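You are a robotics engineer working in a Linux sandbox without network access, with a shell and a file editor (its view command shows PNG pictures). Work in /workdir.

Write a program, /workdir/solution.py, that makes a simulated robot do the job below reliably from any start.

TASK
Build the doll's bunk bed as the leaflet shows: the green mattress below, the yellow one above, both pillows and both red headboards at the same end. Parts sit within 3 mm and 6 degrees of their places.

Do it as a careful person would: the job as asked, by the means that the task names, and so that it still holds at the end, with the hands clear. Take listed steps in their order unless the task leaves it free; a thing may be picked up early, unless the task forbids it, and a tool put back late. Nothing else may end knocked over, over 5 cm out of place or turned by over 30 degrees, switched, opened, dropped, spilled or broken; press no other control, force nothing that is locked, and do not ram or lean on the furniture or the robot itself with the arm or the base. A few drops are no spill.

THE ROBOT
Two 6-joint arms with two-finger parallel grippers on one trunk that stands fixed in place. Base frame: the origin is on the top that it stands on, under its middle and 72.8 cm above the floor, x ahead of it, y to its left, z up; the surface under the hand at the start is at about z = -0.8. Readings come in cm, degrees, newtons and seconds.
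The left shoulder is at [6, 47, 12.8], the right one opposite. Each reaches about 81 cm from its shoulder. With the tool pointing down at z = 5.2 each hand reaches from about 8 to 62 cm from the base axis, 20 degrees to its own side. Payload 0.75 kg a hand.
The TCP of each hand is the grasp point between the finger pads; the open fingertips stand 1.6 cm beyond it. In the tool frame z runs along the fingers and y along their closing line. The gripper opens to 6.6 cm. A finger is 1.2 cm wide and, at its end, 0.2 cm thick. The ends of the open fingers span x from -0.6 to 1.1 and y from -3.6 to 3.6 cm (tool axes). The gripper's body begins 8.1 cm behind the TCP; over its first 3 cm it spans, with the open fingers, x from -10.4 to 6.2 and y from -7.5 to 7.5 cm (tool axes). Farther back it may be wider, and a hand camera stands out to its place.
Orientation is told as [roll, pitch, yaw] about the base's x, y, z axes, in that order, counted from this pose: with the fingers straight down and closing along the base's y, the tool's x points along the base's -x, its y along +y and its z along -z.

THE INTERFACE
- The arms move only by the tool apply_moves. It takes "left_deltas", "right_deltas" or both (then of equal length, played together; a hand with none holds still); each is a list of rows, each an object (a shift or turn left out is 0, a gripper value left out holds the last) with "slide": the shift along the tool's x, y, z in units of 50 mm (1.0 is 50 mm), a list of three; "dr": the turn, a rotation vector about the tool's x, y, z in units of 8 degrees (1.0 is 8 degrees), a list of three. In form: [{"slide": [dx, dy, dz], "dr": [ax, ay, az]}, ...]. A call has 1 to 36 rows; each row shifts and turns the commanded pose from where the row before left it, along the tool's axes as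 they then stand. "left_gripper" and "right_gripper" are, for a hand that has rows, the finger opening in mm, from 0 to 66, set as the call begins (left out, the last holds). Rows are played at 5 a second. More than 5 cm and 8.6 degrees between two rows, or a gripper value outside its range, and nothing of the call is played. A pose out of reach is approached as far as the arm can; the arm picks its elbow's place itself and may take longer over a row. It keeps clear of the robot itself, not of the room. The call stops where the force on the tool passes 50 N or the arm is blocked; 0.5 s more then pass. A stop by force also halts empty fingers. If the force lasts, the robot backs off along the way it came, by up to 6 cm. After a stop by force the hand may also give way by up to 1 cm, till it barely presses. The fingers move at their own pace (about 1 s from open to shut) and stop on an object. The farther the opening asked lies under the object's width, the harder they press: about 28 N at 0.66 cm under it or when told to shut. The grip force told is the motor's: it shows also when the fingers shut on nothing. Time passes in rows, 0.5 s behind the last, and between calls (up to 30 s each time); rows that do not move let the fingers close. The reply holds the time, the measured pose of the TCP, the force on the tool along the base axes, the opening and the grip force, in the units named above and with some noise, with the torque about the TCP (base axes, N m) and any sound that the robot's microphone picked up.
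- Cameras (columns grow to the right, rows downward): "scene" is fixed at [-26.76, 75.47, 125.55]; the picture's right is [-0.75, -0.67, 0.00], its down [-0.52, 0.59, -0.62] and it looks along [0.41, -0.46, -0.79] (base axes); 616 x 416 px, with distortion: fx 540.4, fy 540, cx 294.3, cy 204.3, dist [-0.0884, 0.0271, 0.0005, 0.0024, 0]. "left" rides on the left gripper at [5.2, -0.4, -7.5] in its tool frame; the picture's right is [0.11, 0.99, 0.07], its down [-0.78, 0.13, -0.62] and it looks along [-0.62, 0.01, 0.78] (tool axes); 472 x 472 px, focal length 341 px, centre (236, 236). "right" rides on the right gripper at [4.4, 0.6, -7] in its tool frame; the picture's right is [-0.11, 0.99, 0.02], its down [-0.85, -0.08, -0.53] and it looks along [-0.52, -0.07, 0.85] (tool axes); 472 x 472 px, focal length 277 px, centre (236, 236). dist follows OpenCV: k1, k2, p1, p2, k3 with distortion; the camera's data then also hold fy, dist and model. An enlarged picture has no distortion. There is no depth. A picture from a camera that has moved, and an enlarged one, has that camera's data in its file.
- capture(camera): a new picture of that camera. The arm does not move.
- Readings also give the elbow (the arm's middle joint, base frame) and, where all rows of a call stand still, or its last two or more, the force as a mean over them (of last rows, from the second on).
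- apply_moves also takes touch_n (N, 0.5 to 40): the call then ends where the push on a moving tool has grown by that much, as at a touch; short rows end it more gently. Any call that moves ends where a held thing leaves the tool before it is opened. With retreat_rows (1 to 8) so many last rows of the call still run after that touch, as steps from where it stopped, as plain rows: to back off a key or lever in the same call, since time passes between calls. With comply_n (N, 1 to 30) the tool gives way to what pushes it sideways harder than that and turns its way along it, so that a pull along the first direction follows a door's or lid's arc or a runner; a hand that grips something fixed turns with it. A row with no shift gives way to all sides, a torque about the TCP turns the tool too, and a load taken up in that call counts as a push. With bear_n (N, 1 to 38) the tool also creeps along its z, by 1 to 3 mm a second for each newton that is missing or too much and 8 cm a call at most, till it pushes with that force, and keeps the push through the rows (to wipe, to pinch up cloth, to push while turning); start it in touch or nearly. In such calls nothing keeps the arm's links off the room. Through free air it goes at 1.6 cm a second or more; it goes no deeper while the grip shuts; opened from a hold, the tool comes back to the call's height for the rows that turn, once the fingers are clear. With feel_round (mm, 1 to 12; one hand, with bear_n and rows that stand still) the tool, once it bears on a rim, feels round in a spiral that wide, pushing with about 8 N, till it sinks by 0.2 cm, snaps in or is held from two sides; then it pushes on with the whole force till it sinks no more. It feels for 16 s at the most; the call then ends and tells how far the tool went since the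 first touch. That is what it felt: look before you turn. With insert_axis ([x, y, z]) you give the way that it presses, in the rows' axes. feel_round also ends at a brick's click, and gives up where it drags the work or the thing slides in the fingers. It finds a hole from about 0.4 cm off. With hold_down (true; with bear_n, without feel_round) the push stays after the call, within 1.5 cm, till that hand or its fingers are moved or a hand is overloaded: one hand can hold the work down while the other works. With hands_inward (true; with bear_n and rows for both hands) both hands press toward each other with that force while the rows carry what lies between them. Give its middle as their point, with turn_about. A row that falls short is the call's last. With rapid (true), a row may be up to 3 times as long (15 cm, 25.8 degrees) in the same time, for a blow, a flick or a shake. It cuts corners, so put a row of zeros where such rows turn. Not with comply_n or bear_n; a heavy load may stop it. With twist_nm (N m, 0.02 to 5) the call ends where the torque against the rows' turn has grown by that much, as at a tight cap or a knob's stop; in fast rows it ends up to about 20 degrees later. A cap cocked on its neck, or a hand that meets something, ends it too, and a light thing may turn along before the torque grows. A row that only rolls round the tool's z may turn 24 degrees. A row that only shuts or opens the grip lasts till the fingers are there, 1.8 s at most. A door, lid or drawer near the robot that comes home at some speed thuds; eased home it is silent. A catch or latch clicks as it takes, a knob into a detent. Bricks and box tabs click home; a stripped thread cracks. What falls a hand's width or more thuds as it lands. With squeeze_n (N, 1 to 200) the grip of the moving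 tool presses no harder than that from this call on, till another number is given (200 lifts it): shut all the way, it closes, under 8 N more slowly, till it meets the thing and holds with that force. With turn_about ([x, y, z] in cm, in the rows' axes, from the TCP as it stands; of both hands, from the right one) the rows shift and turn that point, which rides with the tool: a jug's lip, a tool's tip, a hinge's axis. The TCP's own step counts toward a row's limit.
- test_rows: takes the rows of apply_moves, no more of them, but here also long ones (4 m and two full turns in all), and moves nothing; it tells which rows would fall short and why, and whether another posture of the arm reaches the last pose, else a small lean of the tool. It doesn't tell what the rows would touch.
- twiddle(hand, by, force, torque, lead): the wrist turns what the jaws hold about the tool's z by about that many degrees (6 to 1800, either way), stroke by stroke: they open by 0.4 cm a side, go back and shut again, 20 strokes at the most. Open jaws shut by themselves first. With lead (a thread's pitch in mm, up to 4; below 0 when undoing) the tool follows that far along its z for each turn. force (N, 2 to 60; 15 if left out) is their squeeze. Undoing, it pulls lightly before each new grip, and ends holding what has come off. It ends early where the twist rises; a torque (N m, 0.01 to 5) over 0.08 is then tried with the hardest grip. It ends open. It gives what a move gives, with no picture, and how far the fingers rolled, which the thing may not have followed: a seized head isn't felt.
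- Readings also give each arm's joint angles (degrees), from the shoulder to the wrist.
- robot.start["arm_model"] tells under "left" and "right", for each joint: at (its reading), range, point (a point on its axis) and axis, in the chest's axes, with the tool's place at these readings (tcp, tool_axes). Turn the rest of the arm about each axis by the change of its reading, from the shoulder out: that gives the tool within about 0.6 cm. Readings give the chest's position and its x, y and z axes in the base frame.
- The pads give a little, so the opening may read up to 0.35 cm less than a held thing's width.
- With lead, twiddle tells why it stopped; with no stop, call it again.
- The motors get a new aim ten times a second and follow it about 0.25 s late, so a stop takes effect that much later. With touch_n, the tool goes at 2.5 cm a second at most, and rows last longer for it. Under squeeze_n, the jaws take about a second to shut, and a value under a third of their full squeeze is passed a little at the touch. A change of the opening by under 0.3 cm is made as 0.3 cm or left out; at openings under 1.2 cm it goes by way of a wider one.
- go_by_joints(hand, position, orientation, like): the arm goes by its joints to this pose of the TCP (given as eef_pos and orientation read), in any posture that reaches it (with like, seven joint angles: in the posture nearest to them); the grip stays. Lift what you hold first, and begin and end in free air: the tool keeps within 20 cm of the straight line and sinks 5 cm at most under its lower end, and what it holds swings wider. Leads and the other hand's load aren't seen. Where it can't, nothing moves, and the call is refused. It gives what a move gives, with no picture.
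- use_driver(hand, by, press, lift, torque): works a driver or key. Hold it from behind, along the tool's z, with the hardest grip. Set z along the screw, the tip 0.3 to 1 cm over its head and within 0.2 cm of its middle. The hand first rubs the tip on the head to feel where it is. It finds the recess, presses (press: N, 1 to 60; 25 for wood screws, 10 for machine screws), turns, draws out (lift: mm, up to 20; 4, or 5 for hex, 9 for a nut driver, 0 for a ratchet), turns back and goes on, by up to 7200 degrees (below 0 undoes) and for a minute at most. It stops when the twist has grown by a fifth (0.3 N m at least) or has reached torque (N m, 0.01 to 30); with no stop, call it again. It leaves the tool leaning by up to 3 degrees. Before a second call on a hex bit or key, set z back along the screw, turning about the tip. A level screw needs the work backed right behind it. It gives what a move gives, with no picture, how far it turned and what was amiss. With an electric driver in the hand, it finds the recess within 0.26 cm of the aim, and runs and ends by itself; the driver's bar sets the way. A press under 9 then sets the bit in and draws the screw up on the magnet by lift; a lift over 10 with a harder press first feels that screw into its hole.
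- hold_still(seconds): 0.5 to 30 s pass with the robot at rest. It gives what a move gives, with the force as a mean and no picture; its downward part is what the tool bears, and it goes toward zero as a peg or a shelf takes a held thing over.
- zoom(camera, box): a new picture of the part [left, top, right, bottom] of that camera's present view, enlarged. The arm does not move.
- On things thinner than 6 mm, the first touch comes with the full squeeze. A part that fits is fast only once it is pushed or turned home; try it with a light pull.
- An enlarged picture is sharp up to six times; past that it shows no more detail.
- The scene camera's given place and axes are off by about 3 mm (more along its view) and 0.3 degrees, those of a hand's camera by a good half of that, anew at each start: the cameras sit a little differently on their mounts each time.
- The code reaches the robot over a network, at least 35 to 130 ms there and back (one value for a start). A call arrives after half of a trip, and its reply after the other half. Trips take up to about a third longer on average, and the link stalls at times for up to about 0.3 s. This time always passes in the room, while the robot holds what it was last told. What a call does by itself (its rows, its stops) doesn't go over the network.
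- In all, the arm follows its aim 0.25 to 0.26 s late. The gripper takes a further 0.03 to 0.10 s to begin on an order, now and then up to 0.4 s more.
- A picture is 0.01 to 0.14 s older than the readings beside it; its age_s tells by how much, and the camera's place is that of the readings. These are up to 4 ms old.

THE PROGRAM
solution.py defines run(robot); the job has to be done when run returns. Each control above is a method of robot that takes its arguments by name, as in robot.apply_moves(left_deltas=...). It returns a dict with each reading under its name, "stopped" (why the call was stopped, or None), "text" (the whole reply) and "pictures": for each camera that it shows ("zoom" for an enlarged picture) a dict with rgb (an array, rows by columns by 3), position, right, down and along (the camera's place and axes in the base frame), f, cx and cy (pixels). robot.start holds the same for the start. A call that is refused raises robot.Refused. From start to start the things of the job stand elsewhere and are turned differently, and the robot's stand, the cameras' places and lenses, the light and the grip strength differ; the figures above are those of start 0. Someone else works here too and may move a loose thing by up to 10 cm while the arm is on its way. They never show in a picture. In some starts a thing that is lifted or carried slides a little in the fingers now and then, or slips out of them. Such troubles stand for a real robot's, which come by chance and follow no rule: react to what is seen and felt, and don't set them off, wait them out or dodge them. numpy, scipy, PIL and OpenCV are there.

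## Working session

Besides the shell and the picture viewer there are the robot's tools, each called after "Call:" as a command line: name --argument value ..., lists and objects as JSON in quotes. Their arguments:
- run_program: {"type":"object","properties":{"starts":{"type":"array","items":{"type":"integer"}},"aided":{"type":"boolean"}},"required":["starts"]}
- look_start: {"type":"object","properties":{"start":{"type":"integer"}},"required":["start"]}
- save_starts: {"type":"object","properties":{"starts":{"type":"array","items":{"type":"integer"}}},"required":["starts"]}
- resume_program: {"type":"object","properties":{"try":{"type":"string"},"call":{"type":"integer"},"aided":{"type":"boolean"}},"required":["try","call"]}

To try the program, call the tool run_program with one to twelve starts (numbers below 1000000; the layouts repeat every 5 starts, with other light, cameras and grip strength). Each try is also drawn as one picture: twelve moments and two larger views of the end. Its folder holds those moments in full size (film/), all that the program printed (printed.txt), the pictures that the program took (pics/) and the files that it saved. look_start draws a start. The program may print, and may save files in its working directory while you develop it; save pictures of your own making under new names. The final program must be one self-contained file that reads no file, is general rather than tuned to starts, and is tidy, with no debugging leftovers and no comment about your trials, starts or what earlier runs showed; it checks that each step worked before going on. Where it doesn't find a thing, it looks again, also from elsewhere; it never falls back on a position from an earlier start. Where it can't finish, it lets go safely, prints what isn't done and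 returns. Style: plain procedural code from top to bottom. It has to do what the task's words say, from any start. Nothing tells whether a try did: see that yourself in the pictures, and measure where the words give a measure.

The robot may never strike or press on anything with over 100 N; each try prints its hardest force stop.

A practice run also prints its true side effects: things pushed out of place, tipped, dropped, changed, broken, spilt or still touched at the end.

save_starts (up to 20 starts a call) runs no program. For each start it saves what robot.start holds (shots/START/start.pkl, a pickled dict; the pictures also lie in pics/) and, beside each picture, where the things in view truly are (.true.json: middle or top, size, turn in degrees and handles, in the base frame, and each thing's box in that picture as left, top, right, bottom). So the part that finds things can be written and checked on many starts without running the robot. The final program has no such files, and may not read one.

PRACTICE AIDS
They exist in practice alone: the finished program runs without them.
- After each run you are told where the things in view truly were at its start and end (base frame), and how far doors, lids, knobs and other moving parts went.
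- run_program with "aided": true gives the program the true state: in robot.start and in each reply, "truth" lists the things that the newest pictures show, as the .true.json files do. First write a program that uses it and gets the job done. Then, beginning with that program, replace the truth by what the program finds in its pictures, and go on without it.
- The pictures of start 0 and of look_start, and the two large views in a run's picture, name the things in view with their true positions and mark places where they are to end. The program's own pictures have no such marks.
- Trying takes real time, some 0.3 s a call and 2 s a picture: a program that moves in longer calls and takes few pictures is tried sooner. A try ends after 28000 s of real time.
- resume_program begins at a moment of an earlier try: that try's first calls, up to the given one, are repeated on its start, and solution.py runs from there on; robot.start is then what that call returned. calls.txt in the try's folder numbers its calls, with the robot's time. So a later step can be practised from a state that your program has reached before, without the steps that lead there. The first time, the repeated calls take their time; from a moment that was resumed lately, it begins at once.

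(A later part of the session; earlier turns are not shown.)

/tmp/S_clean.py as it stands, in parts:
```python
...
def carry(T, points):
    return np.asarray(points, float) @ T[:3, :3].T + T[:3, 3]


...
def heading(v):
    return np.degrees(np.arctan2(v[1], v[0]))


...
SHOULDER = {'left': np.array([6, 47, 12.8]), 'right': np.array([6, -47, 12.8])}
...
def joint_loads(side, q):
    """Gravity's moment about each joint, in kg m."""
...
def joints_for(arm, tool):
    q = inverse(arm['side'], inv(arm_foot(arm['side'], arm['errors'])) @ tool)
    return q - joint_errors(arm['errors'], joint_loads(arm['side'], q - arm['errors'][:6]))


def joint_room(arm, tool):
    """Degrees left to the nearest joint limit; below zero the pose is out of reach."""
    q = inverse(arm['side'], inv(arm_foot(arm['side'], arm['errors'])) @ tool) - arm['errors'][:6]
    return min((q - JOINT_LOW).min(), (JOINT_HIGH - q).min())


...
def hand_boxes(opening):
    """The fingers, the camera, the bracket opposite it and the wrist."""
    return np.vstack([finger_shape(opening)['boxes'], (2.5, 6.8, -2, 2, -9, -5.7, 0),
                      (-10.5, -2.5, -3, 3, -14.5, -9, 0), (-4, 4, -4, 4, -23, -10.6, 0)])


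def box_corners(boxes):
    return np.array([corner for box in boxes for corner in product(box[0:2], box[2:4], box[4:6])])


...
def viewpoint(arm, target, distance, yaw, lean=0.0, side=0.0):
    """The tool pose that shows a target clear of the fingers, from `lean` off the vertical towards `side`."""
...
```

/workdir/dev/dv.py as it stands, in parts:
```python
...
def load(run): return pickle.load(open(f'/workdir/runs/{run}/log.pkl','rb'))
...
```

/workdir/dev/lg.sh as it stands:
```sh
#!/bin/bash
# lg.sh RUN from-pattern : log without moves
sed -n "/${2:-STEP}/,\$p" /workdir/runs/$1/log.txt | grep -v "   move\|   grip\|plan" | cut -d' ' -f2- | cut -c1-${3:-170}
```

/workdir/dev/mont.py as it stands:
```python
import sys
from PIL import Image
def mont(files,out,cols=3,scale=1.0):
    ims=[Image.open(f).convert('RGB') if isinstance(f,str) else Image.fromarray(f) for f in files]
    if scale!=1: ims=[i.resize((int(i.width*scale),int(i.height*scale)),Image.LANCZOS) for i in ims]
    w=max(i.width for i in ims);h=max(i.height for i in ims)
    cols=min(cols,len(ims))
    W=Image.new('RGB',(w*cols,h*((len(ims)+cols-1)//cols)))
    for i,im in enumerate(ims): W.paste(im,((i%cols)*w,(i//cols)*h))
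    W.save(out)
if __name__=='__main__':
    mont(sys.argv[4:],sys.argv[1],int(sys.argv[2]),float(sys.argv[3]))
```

```bash
cd /workdir && grep -A14 "call 666" runs/024_start9/log.txt | cut -c1-220; grep -A14 "call 610" runs/024_start6/log.txt | cut -c1-220; python3 dev/dv.py 024_start9 4 0.8 189 190 331 332 ; cp pics/m.png pics/m1.png;  python3 dev/dv.py 024_start6 4 0.8 314 316 317 323; python3 -c "
import cv2,numpy as np
cv2.imwrite('pics/m.png',np.vstack([cv2.imread('pics/m1.png'),cv2.imread('pics/m.png')]))"
```

```text
[1419/142] STEP ('ladder', 'upper frame', (-4.5, 4.78, 0)) call 666
[1419/143] plan ladder (1.35, 'right', 'lean', -5) [30 -79 96 4 74 33]
[1423/143]     move r [35.8 -28.3 19.1] [35.8 -28.3 18.2] miss [-0.04 -0.09 0.17] [0.2 -0.1 0] F [0.1, 0.3, 3.8] t 1059.6
[1424/143]   look True #329:0.93 [0.13 -0.23 0.04 -0.16 0 0.22]
[1425/143]     move r [36.1 -28.2 17.2] miss [-0.13 0.03 0.06] [0 -0.3 0.1] F [0.2, -0.3, 3.3] t 1061.2
[1426/143]     move r [36.2 -28.2 14.7] miss [0 0.02 -0.01] [-0.1 0 -0.1] F [1.2, 2.1, 4.6] t 1063.5
[1428/143]     grip 0 3.45 33.3
[1430/143]     move r [36.4 -28.1 18.2] miss [0.01 0.02 -0.19] [0.2 0.2 0] F [0.1, 0.2, -4.4] t 1068.2
[1430/143] PICK ladder True 3.45
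[1448/143]     move r [36.4 -28.1 28] [21 -0.8 28] [21 -0.8 18] miss [-0.04 -0.17 1.78] [1.8 -0.4 -0.2] F [1.3, 2.6, 4.2] t 1077.8
[1455/148]   bed True #333:0.16 #334:0.21,0.17,0.16,0.21,0.17 [-0.04 -1.12 0 0 0 0.07]
[1465/153]   meas False 3.45 #331:0.53,0.16 n47:0.22 d [0 0 0 0 0 0] off [-0.02 1.16 5.38 -0.37 -1.79 -0.23] reg [-0.09 0 -0.04]
[1474/153]     move r [22.1 -0.9 18] [22.1 -0.9 16.2] miss [0.1 0.26 -1.67] [-1.4 0.2 0.1] F [0.2, 1.5, 3.3] t 1090.9
[1477/153]   bed True #338:0.81 [0.06 -0.01 0 0 0 0.07]
[1483/158]   meas False 3.45 #336:0.77,0.81 n47:0.26 d [0 0 0 0 0 0] off [0.15 -0.07 0.12 0.22 1.44 0.06] reg [-0.09 -0.01 -0.11]
[1382/179] STEP ('ladder', 'upper frame', (-4.5, 4.78, 0)) call 610
[1383/179] plan ladder (1.35, 'right', 'lean', -5) [27 -83 100 0 81 -144]
[1388/179]     move r [32.9 -33.1 18.8] [32.9 -33.1 18.1] miss [-0.04 -0.05 0.09] [-0.3 -0.1 0] F [1.2, 0.5, 4.0] t 982.0
[1388/179]   look True #314:0.81 [-0.07 -0.08 -0.1 0.17 -0.17 -0.42]
[1389/179]     move r [32.8 -33.2 17] miss [-0.04 -0.05 -0.08] [-0.1 -0.1 0.2] F [2.2, 1.9, 3.8] t 983.5
[1391/179]     move r [32.5 -33.2 14.5] miss [-0.03 -0.06 0.03] [-0.2 -0.1 -0.2] F [0.6, -0.1, 3.8] t 985.7
[1392/179]     grip 0 3.48 23.7
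[1395/179]     move r [32.6 -33.2 18] miss [0.01 -0.13 0] [0 -0.1 -0.1] F [0.9, 0.4, -4.4] t 990.1
[1395/179] PICK ladder True 3.48
[1412/180]     move r [32.6 -33.3 28.1] [19.6 -7.8 28.1] [19.6 -7.8 18.1] miss [0.21 0.11 1.01] [1.2 -0.4 -0.3] F [0.9, 2.1, 16.6] t 999.4
[1415/180]   bed True #318:0.76 [0.09 -0.02 0.01 0 0 0.05]
[1421/185]   meas False 3.48 #316:0.51,0.76 n47:0.29 d [0 0 0 0 0 0] off [0.1 -0.17 4.61 -0.27 -1.27 -0.38] reg [0.11 0.16 0.12]
[1439/185]     move r [19.6 -7.7 18.1] [19.6 -7.7 16.3] miss [-0.29 -0.07 -0.68] [-0.8 0.4 0.3] F [0.9, 1.9, 3.8] t 1007.0
[1450/193]   bed True #322:0.03 #323:0.27,0.16,0.17,0.21,0.21 [0.71 -4.7 0.01 0.01 0.02 8.2]
[1463/198]   meas False 3.46 #320:0.00,0.03 n47:0.12 d [0 0 0 0 0 0] off [0.59 5.64 1.1 0.37 0.74 -7.91] reg [0.13 0.14 0.12]
```

View /workdir/pics/m.png

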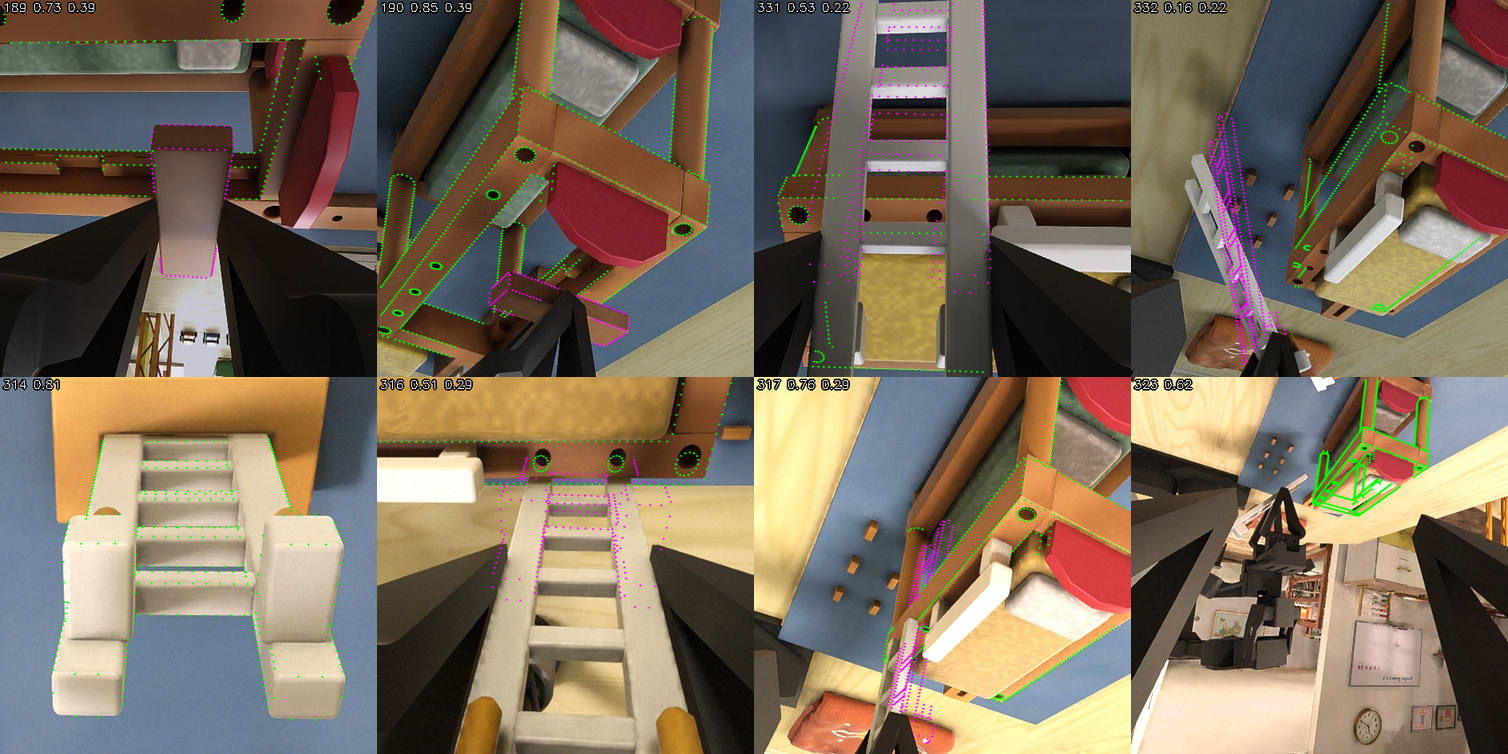

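```bash
cd /workdir && dev/lg.sh 024_start8 "call 399" 200 | head -26 | cut -c1-150;  dev/lg.sh 024_start9 "call 68" 200 | head -26| cut -c1-150; dev/lg.sh 024_start6 "call 69" 200 | head -26| cut -c1-150
```

```text
STEP ('yellow mattress', 'upper frame', (0, 0, -0.8)) call 399
  look True #217:0.95 [0.05 0.03 0.16 -0.11 -0.39 -0.23]
!! stopped in row 3 (right hand): the held thing left the tool; the commanded pose is now the measured one ['t: 652.1', "right joints allow a turn abo
PICK yellow mattress True 5.02
  meas True 5.02 #219:0.00,0.79 n47:0.69 d [0.2 0.1 0.3 -0.2 -0.1 0.2] off [-0.14 0.2 4.03 0.17 0.13 -0.1] reg [-0.05 -0.11 -0.1]
  meas True 5.02 #223:0.55,0.85 n47:0.77 d [0.1 -0.1 0 -1.2 0 -0.3] off [0.13 0.04 2.49 1.09 -0.52 0.67] reg [0.02 -0.02 -0.07]
  ease True draws 2 [0.09 0.02 1.17] [0.09 0.01 0.15]
  meas True 5.02 #227:0.64,0.80 n47:0.73 d [0.4 0.1 -0.1 1.7 2.2 -0.5] off [-0.41 -0.08 0.48 -1.42 2.4 0] reg [0 -0.01 -0.08]
  meas True 5.02 #231:0.70,0.85 n47:0.62 d [-0.5 -0.1 0.1 -1.6 -0.8 -0.2] off [0.58 0.08 2.05 1.8 -0.8 0.38] reg [0.04 0.01 -0.08]
  ease True draws 2 [-0.09 0.01 1.14] [-0.09 0 0.54]
  meas True 5.02 #235:0.69,0.81 n47:0.63 d [0.3 0.1 0 0.3 -8.2 1.1] off [0.12 -0.05 0.31 -0.23 -8.32 -1.06] reg [0.03 0 -0.08]
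  meas True 5.02 #239:0.53,0.83 n47:0.80 d [-0.2 0 0 0.1 6.6 -0.3] off [0.08 -0.1 2.97 -0.31 5.86 -0.09] reg [0 -0.02 -0.07]
  ease True draws 2 [-0.04 -0.04 0.86] [-0.02 -0.04 0.22]
  meas True 5.02 #243:0.58,0.82 n47:0.82 d [0.3 0 0 2.9 1.5 0.1] off [-0.3 -0.01 0.52 -2.64 1.73 -0.28] reg [0.02 -0.03 -0.1]
  meas True 5.02 #247:0.68,0.85 n47:0.81 d [-0.2 -0.1 0 -3.1 -1.4 -0.4] off [0.38 0.14 2.44 3.27 -1.61 0.73] reg [0.04 -0.01 -0.09]
  ease True draws 2 [-0.07 -0.02 0.78] [-0.19 0.04 0.23]
  meas True 5.02 #251:0.67,0.81 n47:0.83 d [-0.1 0 0 0 0.1 0.2] off [0.27 0.12 0.85 0.18 0.06 -0.17] reg [0.02 -0.02 -0.11]
  meas True 5.02 #255:0.64,0.86 n47:0.82 d [0 0 0 -0.2 0 -0.1] off [-0.06 0.11 2.31 0.41 0.13 0.25] reg [0.03 0 -0.08]
  ease True draws 2 [0.11 -0.01 1.45] [0.02 -0.03 0.23]
  meas True 5.02 #259:0.58,0.82 n47:0.74 d [0.3 0.1 0 1 1.7 -0.4] off [-0.48 0.05 0.62 -0.85 1.69 0.27] reg [0 -0.05 -0.09]
  meas True 5.02 #263:0.54,0.85 n47:0.57 d [-0.1 0 0 0.5 -6.8 1.8] off [0.44 0.1 2.01 -0.26 -7.14 -1.92] reg [0 -0.01 -0.07]
  ease True draws 2 [-0.08 0 1.62] [-0.04 -0.01 0.32]
  bed True #269:0.71 [0.1 -0.03 0 0.02 0.01 0.06]
  meas True 5.02 #267:0.64,0.71 n47:0.71 d [-0.1 0 0 -0.3 -1.3 0] off [0.27 -0.05 0.25 0.58 -1.16 -0.19] reg [0.04 -0.05 -0.08]
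  bed True #273:0.87 [-0.1 0.01 0 0.01 0 -0.02]
SEAT yellow mattress True #271:0.93,0.92,0.93,0.76,0.89 [0.12 0.02 -0.1 -0.26 -0.13 0.49]
STEP ('green mattress', 'lower frame', (0, 0, -0.8)) call 68
  look True #38:0.95 [-0.05 0.07 -0.14 1.01 0.31 -0.01]
!! stopped in row 4 (left hand): the held thing left the tool; the commanded pose is now the measured one ['t: 200.7', "left joints allow a turn about
PICK green mattress True 5.17
  bed True #39:0.92 [-0.09 0 0 0 0 0.13]
  meas True 5.17 #40:0.00,0.86 n47:0.79 d [0.2 -0.2 0.4 -0.4 -0.1 -0.2] off [0.18 0.15 3.72 -0.11 0.15 0.3] reg [0 0 0]
  meas True 5.17 #44:0.00,0.74 n47:0.83 d [0 0 0 -0.1 0 -0.2] off [0.01 0.05 2.43 0.2 -0.07 0.11] reg [0 0 0]
  ease True draws 2 [-0.06 0 1.04] [0.06 0.03 0.14]
  meas True 5.17 #48:0.56,0.69 n47:0.83 d [-0.2 0 0 0.1 0.6 0.2] off [-0.29 0.02 0.77 0.07 -0.78 -0.04] reg [0 -0.02 -0.15]
  meas True 5.17 #52:0.00,0.75 n47:0.86 d [0.1 0 0 0.8 -0.3 0] off [0.11 0.01 2.65 1.02 0.12 -0.22] reg [0 -0.02 -0.15]
  ease True draws 4 [0.04 -0.06 1.14] [0.24 0.04 0.09]
  meas True 5.17 #56:0.56,0.74 n47:0.80 d [0.1 0 0 -0.6 -0.7 0.3] off [0.13 0.08 0.75 -0.42 0.58 -0.47] reg [0.02 0.01 -0.13]
  meas True 5.17 #60:0.00,0.74 n47:0.82 d [0 0 0 -0.1 0.2 0.2] off [-0.09 -0.01 2.58 -0.03 -0.19 -0.3] reg [0.02 0.01 -0.13]
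  ease True draws 3 [0.01 -0.02 1.11] [0.18 0.03 0.11]
  meas True 5.17 #64:0.57,0.71 n47:0.78 d [0 0 0 -0.2 -0.2 -0.1] off [0.02 0.03 0.79 -0.03 -0.18 0.13] reg [0.04 -0.01 -0.17]
  meas True 5.17 #68:0.00,0.75 n47:0.82 d [0 0 0 0 0 0.1] off [0 -0.07 2.52 0.01 -0.24 -0.06] reg [0.04 -0.01 -0.17]
  ease True draws 3 [0.01 0 1.2] [0.2 0.09 0.12]
  meas True 5.17 #72:0.58,0.79 n47:0.77 d [0 0 0 0.1 0 -0.1] off [0.02 0.13 0.8 0.21 -0.07 -0.12] reg [0.03 0 -0.15]
  meas True 5.17 #76:0.00,0.75 n47:0.81 d [0 0 0 -0.2 0.1 0.1] off [-0.05 0 2.65 0.01 0.09 -0.27] reg [0.03 0 -0.15]
  ease True draws 2 [-0.06 0.03 1.17] [0.1 0.11 0.22]
  meas True 5.17 #80:0.57,0.74 n47:0.79 d [0 0 0 0.4 0.4 -0.4] off [0.01 0.04 0.78 0.64 -0.71 0.18] reg [0.04 -0.02 -0.14]
  meas True 5.17 #84:0.00,0.76 n47:0.77 d [0 0 0 -0.4 -0.4 0.4] off [0.05 -0.1 2.53 -0.54 0.3 -0.5] reg [0.04 -0.02 -0.14]
  ease True draws 2 [0.07 -0.03 1.05] [0.24 0.09 0.08]
  meas True 5.17 #88:0.53,0.72 n47:0.76 d [0 0 0 0.2 0.1 -0.1] off [0.11 -0.01 0.64 0.61 -0.19 0.14] reg [0.03 -0.01 -0.14]
SEAT green mattress True #92:0.97,0.97,0.97,0.85,0.96 [0.01 0 -0.07 -0.36 -0.06 0.28]
STEP ('post', 'lower frame', (-8.2, -3.7, 3.6)) call 169
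STEP ('green mattress', 'lower frame', (0, 0, -0.8)) call 69
  look True #40:0.95 [-0.04 0.04 0.08 0.41 0.14 -0.04]
!! stopped in row 4 (left hand): the held thing left the tool; the commanded pose is now the measured one ['t: 187.0', "left joints allow a turn about
PICK green mattress True 5.24
  meas True 5.24 #42:0.00,0.91 n47:0.84 d [0.2 0.1 0.3 0.3 -0.3 0.1] off [0.21 -0.05 3.81 0.37 0.1 -0.13] reg [0 0 0]
  meas True 5.24 #46:0.00,0.81 n47:0.88 d [0 0 0 -0.1 0.1 0] off [-0.18 0.01 2.25 0.12 -0.27 0.03] reg [0 0 0]
  ease True draws 3 [-0.08 0.02 1.12] [-0.02 0.06 0.27]
  meas True 5.24 #50:0.37,0.75 n47:0.84 d [-0.1 0 0 0 0.4 -0.1] off [-0.11 -0.09 0.53 0.31 -0.69 0.08] reg [0 0 0]
SEAT green mattress False #54:0.92,0.92,0.93,0.95,0.92 [-0.16 0 0.08 0.87 1.14 -0.56]
STEP ('green mattress', 'lower frame', (0, 0, -0.8)) call 101
  look True #58:0.93 [-0.04 -0.07 -0.14 -0.42 0.63 0.15]
!! stopped in row 4 (left hand): the held thing left the tool; the commanded pose is now the measured one ['t: 223.6', "left joints allow a turn about
PICK green mattress True 5.24
  bed False #59:0.50 #60:0.23 [0 0 0 0 0 0]
  meas True 5.24 #61:0.00,0.91 n47:0.83 d [0.2 -0.1 0.3 -0.2 1.4 0] off [0.23 0.04 3.7 -0.02 -1.38 -0.09] reg [0.03 -0.05 -0.04]
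  meas True 5.24 #65:0.00,0.78 n47:0.85 d [0 0 0 -0.1 0 0] off [0.03 -0.02 2.32 0.1 -0.09 0.09] reg [0.03 -0.05 -0.04]
  ease True draws 3 [0 0.01 1.14] [0.1 0.08 0.35]
  meas True 5.24 #69:0.33,0.71 n47:0.82 d [-0.2 0 0 -0.1 1 -0.3] off [-0.16 -0.12 0.59 -0.2 -1.17 0.12] reg [0.03 -0.05 -0.04]
  meas True 5.24 #73:0.00,0.78 n47:0.85 d [0.2 0 0 0.1 -1 0.4] off [0.12 0.03 2.3 0.09 1.15 -0.21] reg [0.03 -0.05 -0.04]
  ease True draws 2 [-0.07 0.04 1.2] [0.16 0.15 0.13]
  meas True 5.24 #77:0.35,0.72 n47:0.80 d [-0.2 0 0 -0.1 1.1 -0.4] off [-0.15 -0.05 0.48 0.09 -1.31 0.57] reg [0.03 -0.05 -0.04]
SEAT green mattress True #81:0.93,0.93,0.93,0.92,0.95 [-0.07 -0.04 -0.06 -0.32 -0.19 0.28]
STEP ('post', 'lower frame', (-8.2, -3.7, 3.6)) call 147
  look True #85:0.85 [0.05 -0.07 0.14 0.05 -0.01 -0.02]
PICK post True 1.22
  meas True 1.22 #87:0.91,0.89 n1:0.81 d [0 -0.1 -0.1 -0.2 0 0] off [-0.05 -0.08 4.45 -0.09 0.08 -0.03] reg [0.03 0 -0.01]
```

```bash
cd /workdir && grep -A22 "call 299" runs/024_start9/log.txt | cut -c1-330; grep -A14 "STEP ('upper" runs/023_start3/log.txt | cut -c1-330 | head -30; grep -h -B3 "left the tool" runs/024_start{7,8,10}/log.txt | cut -c1-420
```

```text
[621/80] STEP ('upper frame', 'lower frame', (0, 0, 9.2)) call 299
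[621/81] plan upper frame (0.79, 'left', 'lean', -5) [-35 -65 102 3 56 -127]
[628/81]     move l [22 27 12.3] [36.2 27 12.3] [36.2 27 6] miss [0.02 0.16 -0.01] [-0.1 -0.1 0.3] F [1.3, -0.8, 3.6] t 493.2
[629/81]   look True #168:0.79 [-0.04 0.1 -0.12 0.2 -0.17 -0.02]
[630/81]     move l [36.3 27.1 4.9] miss [-0.09 0.04 -0.02] [0.1 0.2 0.1] F [0.2, -1.7, 3.7] t 494.8
[631/81]     move l [36.3 27.4 2.4] miss [0.12 0.03 -0.07] [0.1 0.1 0] F [0.5, -0.6, 3.5] t 497.0
[634/81]     grip 0 1.3 32.6
[637/81] !! stopped in row 8 (left hand): the held thing left the tool; the commanded pose is now the measured one ['t: 501.6', "left joints allow a turn about the tool's z of: [300.0, -50.0]", 'stopped in row 8 (left hand): the held thing left the tool; the commanded pose is now the measured one']
[637/81]     move l [36.4 27.4 5.7] miss [0.04 -0.06 -0.09] [0.3 0.3 0] F [0.2, 0.7, -0.2] t 501.6
[637/81] PICK upper frame False 0.0
[637/81] STEP ('upper frame', 'lower frame', (0, 0, 9.2)) call 306
[637/81] plan upper frame (0.79, 'left', 'lean', -5) [-34 -65 102 3 55 -127]
[638/81]     move l [36.3 27 5.9] miss [-0.05 -0.04 -0.24] [0.2 0.3 0] F [1.1, 0.6, -2.2] t 503.2
[640/81]     grip 6.6 6.6 0.2
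[641/82]   look True #169:0.27,0.25,0.27,0.35,0.21 [-0.1 0.37 -0.04 0.01 -0.02 -0.91]
[643/82]     move l [36.6 27.1 4.8] miss [0.09 0.22 -0.29] [0.2 0.2 -0.1] F [1.1, -1.2, 2.7] t 507.9
[644/82]     move l [36.7 27.4 2.3] miss [-0.04 -0.01 0.15] [-0.2 0.1 -0.1] F [0.6, -1.1, 2.7] t 510.2
[648/82]     grip 0 1.3 32.7
[651/82]     move l [36.6 27.4 5.9] miss [-0.03 -0.13 0.19] [-0.1 0.1 0] F [0.7, -0.4, -6.1] t 514.8
[651/82] PICK upper frame True 1.3
[666/82]     move l [36.6 27.3 16.2] [21.9 3 16.2] miss [0.07 -0.06 -0.09] [0.1 0.2 0.4] F [-3.1, 7.6, -4.2] t 526.1
[670/82]   meas True 1.3 #171:0.92,0.82 n1:0.92 d [-0.1 0 -0.1 0.1 0.1 -0.4] off [-0.06 -0.04 3.71 0.42 -0.2 0.85] reg [0.11 0.01 -0.12]
[673/82]     move l [21.9 3.1 16.1] [21.9 3.1 14.3] miss [0.05 -0.01 -0.05] [0.1 0.1 -0.1] F [0.4, 0.3, 2.0] t 529.4
[347/51] STEP ('upper frame', 'lower frame', (0, 0, 9.2)) call 212
[347/51] plan upper frame (0.84, 'left', 'lean', -5) [-41 -60 93 2 59 -139]
[353/51]     move l [19.1 21.8 13.1] [36.2 21.8 13.1] [36.2 21.8 6.5] miss [-0.17 -0.04 -0.12] [0.1 -0.2 0] F [2.2, -2.5, 2.8] t 379.1
[353/51]   look True #110:0.80 [0.08 -0.11 0.02 0.33 0.1 0.17]
[354/51]     move l [36.1 21.8 5.5] miss [0 -0.09 0.16] [-0.2 -0.2 -0.2] F [2.0, -0.5, 4.2] t 380.6
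[355/51]     move l [36.1 22 3] miss [0.05 0 -0.02] [0 0.1 0] F [0.9, -1.0, 3.1] t 382.8
[357/51]     grip 0 1.27 33.0
[360/51] !! stopped in row 10 (left hand): the held thing left the tool; the commanded pose is now the measured one ['t: 387.5', "left joints allow a turn about the tool's z of: [310.0, -30.0]", 'stopped in row 10 (left hand): the held thing left the tool; the commanded pose is now the measured one']
[360/51]     move l [36.2 22.1 6.5] miss [-0.03 0.05 -0.03] [0 0.3 0] F [-1.1, 1.3, 0.1] t 387.5
[360/51] PICK upper frame False 0.0
[360/52] plan upper frame (0.84, 'left', 'lean', -5) [-41 -60 93 2 58 -139]
[361/52]     move l [36.1 21.7 6.5] miss [-0.01 0.13 -0.19] [0.2 0.2 0.3] F [-5.3, 4.7, -0.4] t 389.0
[362/52]     grip 6.6 6.6 0.1
[362/52]   look False #111:0.34 [0 0 0 0 0 0]
[362/52] PICK upper frame False 6.6
[238/46]   look True #51:0.95 [0 -0.14 0.06 0.74 0.58 0.05]
[239/46]     move l [21.3 24.9 5.5] miss [0.02 -0.05 0.01] [0.1 -0.2 -0.1] F [0.1, -0.3, 2.9] t 207.8
[241/46]     move l [21.3 24.6 3] miss [0.12 -0.04 0.1] [-0.1 0 -0.1] F [0.7, -1.1, 4.6] t 210.0
[243/46] !! stopped in row 4 (left hand): the held thing left the tool; the commanded pose is now the measured one ['t: 211.7', "left joints allow a turn about the tool's z of: [120.0, -220.0]", 'stopped in row 4 (left hand): the held thing left the tool; the commanded pose is now the measured one']
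--
[227/50]   look True #43:0.95 [-0.03 -0.1 -0.08 -0.18 0.83 -0.31]
[228/50]     move l [20 23.6 5.7] miss [0.04 -0.09 0.01] [0.2 -0.1 0.4] F [-0.1, -1.9, 3.2] t 193.1
[231/50]     move l [20 23.4 3.2] miss [0.03 -0.02 0.04] [-0.2 -0.1 0.1] F [0.9, -0.9, 4.5] t 195.3
[232/50] !! stopped in row 2 (left hand): the held thing left the tool; the commanded pose is now the measured one ['t: 197.0', "left joints allow a turn about the tool's z of: [130.0, -210.0]", 'stopped in row 2 (left hand): the held thing left the tool; the commanded pose is now the measured one']
--
[870/101]   look True #217:0.95 [0.05 0.03 0.16 -0.11 -0.39 -0.23]
[871/101]     move r [20.6 -32 5.7] miss [0.01 -0.07 0.01] [-0.2 -0.3 -0.1] F [0.5, 0.6, 4.4] t 648.1
[873/101]     move r [20.4 -32 3.2] miss [0.03 0.03 0.06] [0.3 0.1 0.2] F [1.5, 1.4, 2.7] t 650.3
[874/101] !! stopped in row 3 (right hand): the held thing left the tool; the commanded pose is now the measured one ['t: 652.1', "right joints allow a turn about the tool's z of: [310.0, -30.0]", 'stopped in row 3 (right hand): the held thing left the tool; the commanded pose is now the measured one']
--
[240/56]   look True #46:0.95 [-0.17 -0.07 0.11 2.18 -0.9 0.47]
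[241/56]     move l [19.3 24.1 5.2] miss [-0.06 0.04 -0.02] [0.2 -0.2 0] F [-3.9, 3.9, 0.6] t 196.7
[244/56]     move l [19.4 23.9 2.7] miss [-0.02 0.01 0.04] [0.3 0.1 -0.1] F [2.0, 0.4, 3.7] t 198.8
[245/56] !! stopped in row 3 (left hand): the held thing left the tool; the commanded pose is now the measured one ['t: 200.5', "left joints allow a turn about the tool's z of: [140.0, -200.0]", 'stopped in row 3 (left hand): the held thing left the tool; the commanded pose is now the measured one']
--
[858/101]   look True #217:0.95 [0.2 -0.01 0.22 0.91 -0.74 -0.36]
[859/101]     move r [28.4 -30.4 4.9] miss [0.07 0.05 -0.02] [0 -0.2 0] F [2.0, 0.8, 3.1] t 637.6
[861/101]     move r [28.2 -30.4 2.4] miss [0.04 0.08 0.03] [-0.1 -0.3 0.1] F [1.6, 0.3, 4.1] t 639.8
[863/101] !! stopped in row 2 (right hand): the held thing left the tool; the commanded pose is now the measured one ['t: 641.4', "right joints allow a turn about the tool's z of: [330.0, -20.0]", 'stopped in row 2 (right hand): the held thing left the tool; the commanded pose is now the measured one']
```

```bash
cd /workdir && dev/lg.sh 024_start3 "call 348" 200 | head -14; python3 dev/dv.py 024_start3 4 0.8 163 164 166 167 181 183 186 187
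```

```text
STEP ('post', 'lower frame', (8.2, 3.7, 3.6)) call 348
FORGET post [21.87 -30.02 1.36]
  look False #184:0.41,0.41,0.44,0.40,0.38 [0 0 0 0 0 0]
PICK post False 6.6
STEP ('post', 'lower frame', (8.2, 3.7, 3.6)) call 350
spot post #186:0.74,0.73,0.75,0.76,0.71 -> [31.4 -18.1 1.4 -67 70.5 67.2]
  look True #187:0.27,0.23,0.28,0.80,0.30 [-0.57 -0.29 -0.28 0.43 0.77 0]
PICK post False 6.6
STEP ('post', 'lower frame', (8.2, 3.7, 3.6)) call 364
  look True #188:0.22,0.20,0.20,0.74,0.24 [-0.17 -0.02 0.09 -0.11 -0.41 0]
PICK post True 0.84
  bed True #189:0.82 [0.35 0.03 0 0 0 0.13]
  meas False 0.84 #190:0.78,0.87 n47:0.07 d [0 0 0 0 0 0] off [-0.08 0.07 3.73 0.2 -0.08 0.16] reg [0.1 0 -0.12]
  meas False 0.84 #194:0.50,0.87 n47:0.07 d [0 0 0 0 0 0] off [0.06 0.05 1.98 0.1 0.34 -0.12] reg [0.14 -0.05 -0.16]
```

View /workdir/pics/m.png

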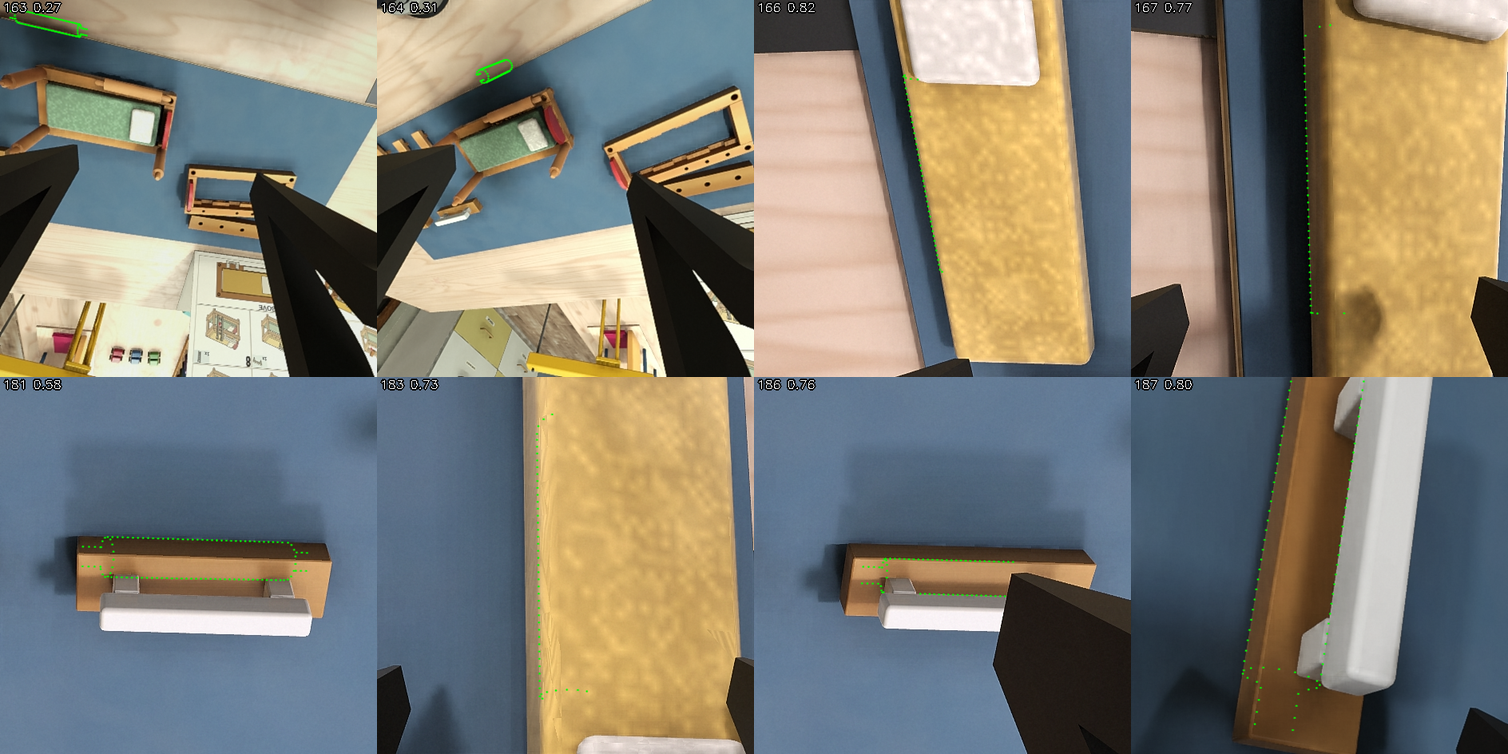

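```bash
cd /workdir && cp -r src /tmp/src_024
cd dev && cat > a.py <<'E'
from dv import *
for run,st in [('024_start10',270),('024_start8',284),('024_start6',316)]:
  job=pickle.load(open(f'../runs/{run}/state{st}.pkl','rb'))[1]
  for arm in job['arms'].values():
    sign=np.sign(SHOULDER[arm['side']][1]);target=job['bed'][:3,3]+(0,0,5)
    for side,lean,d in((abs(heading(SHOULDER[arm['side']]-target)),55,38),(135,55,38),(145,55,38),(145,45,36),(155,45,36),(145,40,34)):
        V=viewpoint(arm,target,d,side*sign+180,lean,side*sign)
        P=carry(V,box_corners(hand_boxes(6.6)))
        print(run[-2:],arm['side'][0],round(side),lean,d,V[:3,3].round(),joints_for(arm,V).round(),'room %.0f pole %.0f low %.0f'%(joint_room(arm,V),np.hypot(*P.T[:2]).min(),P[:,2].min()),joint_loads(arm['side'],joints_for(arm,V)))
E
python3 a.py
```

```text
10 l 113 55 38 [17. 23. 28.] [ -69. -125.  117.    5.   51.   -1.] room 25 pole 24 low 26 [ 0.    0.32  1.09 -0.01  0.15  0.  ]
10 l 135 55 38 [10. 19. 28.] [-111. -109.  109.   46.   71.  -71.] room 39 pole 15 low 26 [ 0.    0.58  1.02 -0.14  0.05  0.  ]
10 l 145 55 38 [ 7. 16. 28.] [-116.  -97.  100.   49.   79.  -85.] room 34 pole 11 low 26 [ 0.    0.81  0.99 -0.15  0.02  0.  ]
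10 l 145 45 36 [11. 13. 30.] [-100.  -92.   87.   36.   78.  -65.] room 41 pole 9 low 28 [ 0.    0.95  1.   -0.11  0.05  0.  ]
10 l 155 45 36 [10. 10. 30.] [-103.  -84.   78.   38.   85.  -76.] room 34 pole 6 low 28 [ 0.    1.13  0.98 -0.12  0.03  0.  ]
10 l 145 40 34 [14. 11. 30.] [-92. -88.  80.  29.  78. -57.] room 41 pole 9 low 28 [ 0.    1.06  1.01 -0.09  0.06  0.  ]
10 r 111 55 38 [ 17. -19.  28.] [  68. -115.  110.    1.   53.   -1.] room 35 pole 20 low 26 [ 0.    0.52  1.08 -0.    0.13  0.  ]
10 r 135 55 38 [  9. -14.  28.] [104. -99.  99. -36.  71.  65.] room 46 pole 10 low 26 [0.   0.8  1.02 0.11 0.05 0.  ]
10 r 145 55 38 [  6. -11.  28.] [109. -88.  89. -39.  79.  77.] room 40 pole 6 low 26 [0.   1.03 0.99 0.12 0.02 0.  ]
10 r 145 45 36 [11. -8. 30.] [ 96. -82.  74. -26.  83.  60.] room 36 pole 5 low 28 [0.   1.18 0.99 0.09 0.05 0.  ]
10 r 155 45 36 [ 9. -5. 30.] [ 99. -73.  63. -29.  91.  70.] room 28 pole 1 low 28 [0.   1.36 0.97 0.09 0.03 0.  ]
10 r 145 40 34 [13. -6. 30.] [ 89. -77.  67. -20.  85.  52.] room 34 pole 5 low 28 [0.   1.29 0.99 0.07 0.05 0.  ]
t8 l 110 55 38 [15. 23. 28.] [ -66. -123.  113.   -7.   58.    4.] room 27 pole 23 low 26 [0.   0.34 1.07 0.02 0.13 0.  ]
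t8 l 135 55 38 [ 6. 17. 28.] [-113. -106.  103.   36.   74.  -73.] room 37 pole 14 low 26 [ 0.    0.65  1.01 -0.11  0.05  0.  ]
t8 l 145 55 38 [ 4. 14. 28.] [-117.  -94.   94.   38.   82.  -85.] room 33 pole 10 low 26 [ 0.    0.88  0.98 -0.12  0.02  0.  ]
t8 l 145 45 36 [ 8. 11. 31.] [-102.  -90.   81.   25.   82.  -67.] room 37 pole 7 low 29 [ 0.    1.    0.99 -0.08  0.05  0.  ]
t8 l 155 45 36 [ 6.  9. 31.] [-104.  -81.   72.   28.   89.  -78.] room 30 pole 3 low 29 [ 0.    1.19  0.97 -0.09  0.03  0.  ]
t8 l 145 40 34 [11. 10. 31.] [-94. -85.  75.  19.  83. -59.] room 36 pole 7 low 29 [ 0.    1.11  0.99 -0.06  0.06  0.  ]
t8 r 109 55 38 [ 15. -21.  29.] [  63. -120.  112.   10.   56.  -17.] room 30 pole 22 low 27 [ 0.    0.41  1.08 -0.03  0.13  0.  ]
t8 r 135 55 38 [  6. -15.  29.] [ 111. -104.  102.  -41.   70.   66.] room 39 pole 12 low 27 [0.   0.69 1.02 0.12 0.06 0.  ]
t8 r 145 55 38 [  4. -12.  29.] [116. -93.  92. -45.  79.  79.] room 34 pole 8 low 27 [0.   0.92 0.99 0.14 0.03 0.  ]
t8 r 145 45 36 [ 8. -9. 31.] [101. -88.  79. -31.  80.  60.] room 39 pole 5 low 29 [0.   1.05 1.   0.1  0.06 0.  ]
t8 r 155 45 36 [ 7. -7. 31.] [104. -79.  69. -34.  87.  71.] room 32 pole 2 low 29 [0.   1.23 0.98 0.11 0.04 0.  ]
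t8 r 145 40 34 [11. -7. 31.] [ 94. -83.  73. -24.  81.  52.] room 38 pole 6 low 29 [0.   1.15 1.   0.08 0.06 0.  ]
t6 l 111 55 38 [16. 21. 28.] [ -67. -118.  112.   -2.   55.   10.] room 32 pole 22 low 26 [0.   0.44 1.08 0.01 0.13 0.  ]
t6 l 135 55 38 [ 8. 15. 28.] [-108. -103.  103.   40.   71.  -64.] room 42 pole 12 low 26 [ 0.    0.71  1.02 -0.12  0.05  0.  ]
t6 l 145 55 38 [ 5. 12. 28.] [-113.  -92.   93.   44.   80.  -77.] room 37 pole 8 low 26 [ 0.    0.94  0.99 -0.14  0.02  0.  ]
t6 l 145 45 36 [10.  9. 30.] [-99. -86.  79.  30.  82. -59.] room 37 pole 6 low 28 [ 0.    1.08  0.99 -0.1   0.05  0.  ]
t6 l 155 45 36 [ 8.  7. 30.] [-102.  -78.   68.   33.   89.  -69.] room 30 pole 2 low 28 [ 0.    1.26  0.97 -0.11  0.03  0.  ]
t6 l 145 40 34 [12.  8. 30.] [-92. -82.  72.  24.  83. -51.] room 36 pole 6 low 28 [ 0.    1.19  0.99 -0.08  0.05  0.  ]
t6 r 112 55 38 [ 16. -23.  28.] [  74. -122.  114.  -10.   58.   13.] room 28 pole 23 low 26 [0.   0.36 1.07 0.03 0.13 0.  ]
t6 r 135 55 38 [  8. -17.  28.] [ 111. -104.  104.  -42.   77.   78.] room 39 pole 13 low 26 [0.   0.67 1.   0.13 0.03 0.  ]
t6 r 145 55 38 [  5. -14.  28.] [115. -92.  94. -44.  85.  90.] room 34 pole 9 low 26 [0.   0.91 0.97 0.14 0.01 0.  ]
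t6 r 145 45 36 [ 10. -11.  30.] [101. -87.  80. -33.  86.  72.] room 33 pole 7 low 28 [0.   1.04 0.98 0.11 0.04 0.  ]
t6 r 155 45 36 [ 8. -9. 30.] [103. -78.  70. -34.  93.  82.] room 26 pole 3 low 28 [0.   1.23 0.96 0.11 0.02 0.  ]
t6 r 145 40 34 [ 12. -10.  30.] [ 93. -83.  74. -27.  87.  64.] room 32 pole 7 low 28 [0.   1.15 0.98 0.09 0.04 0.  ]
```

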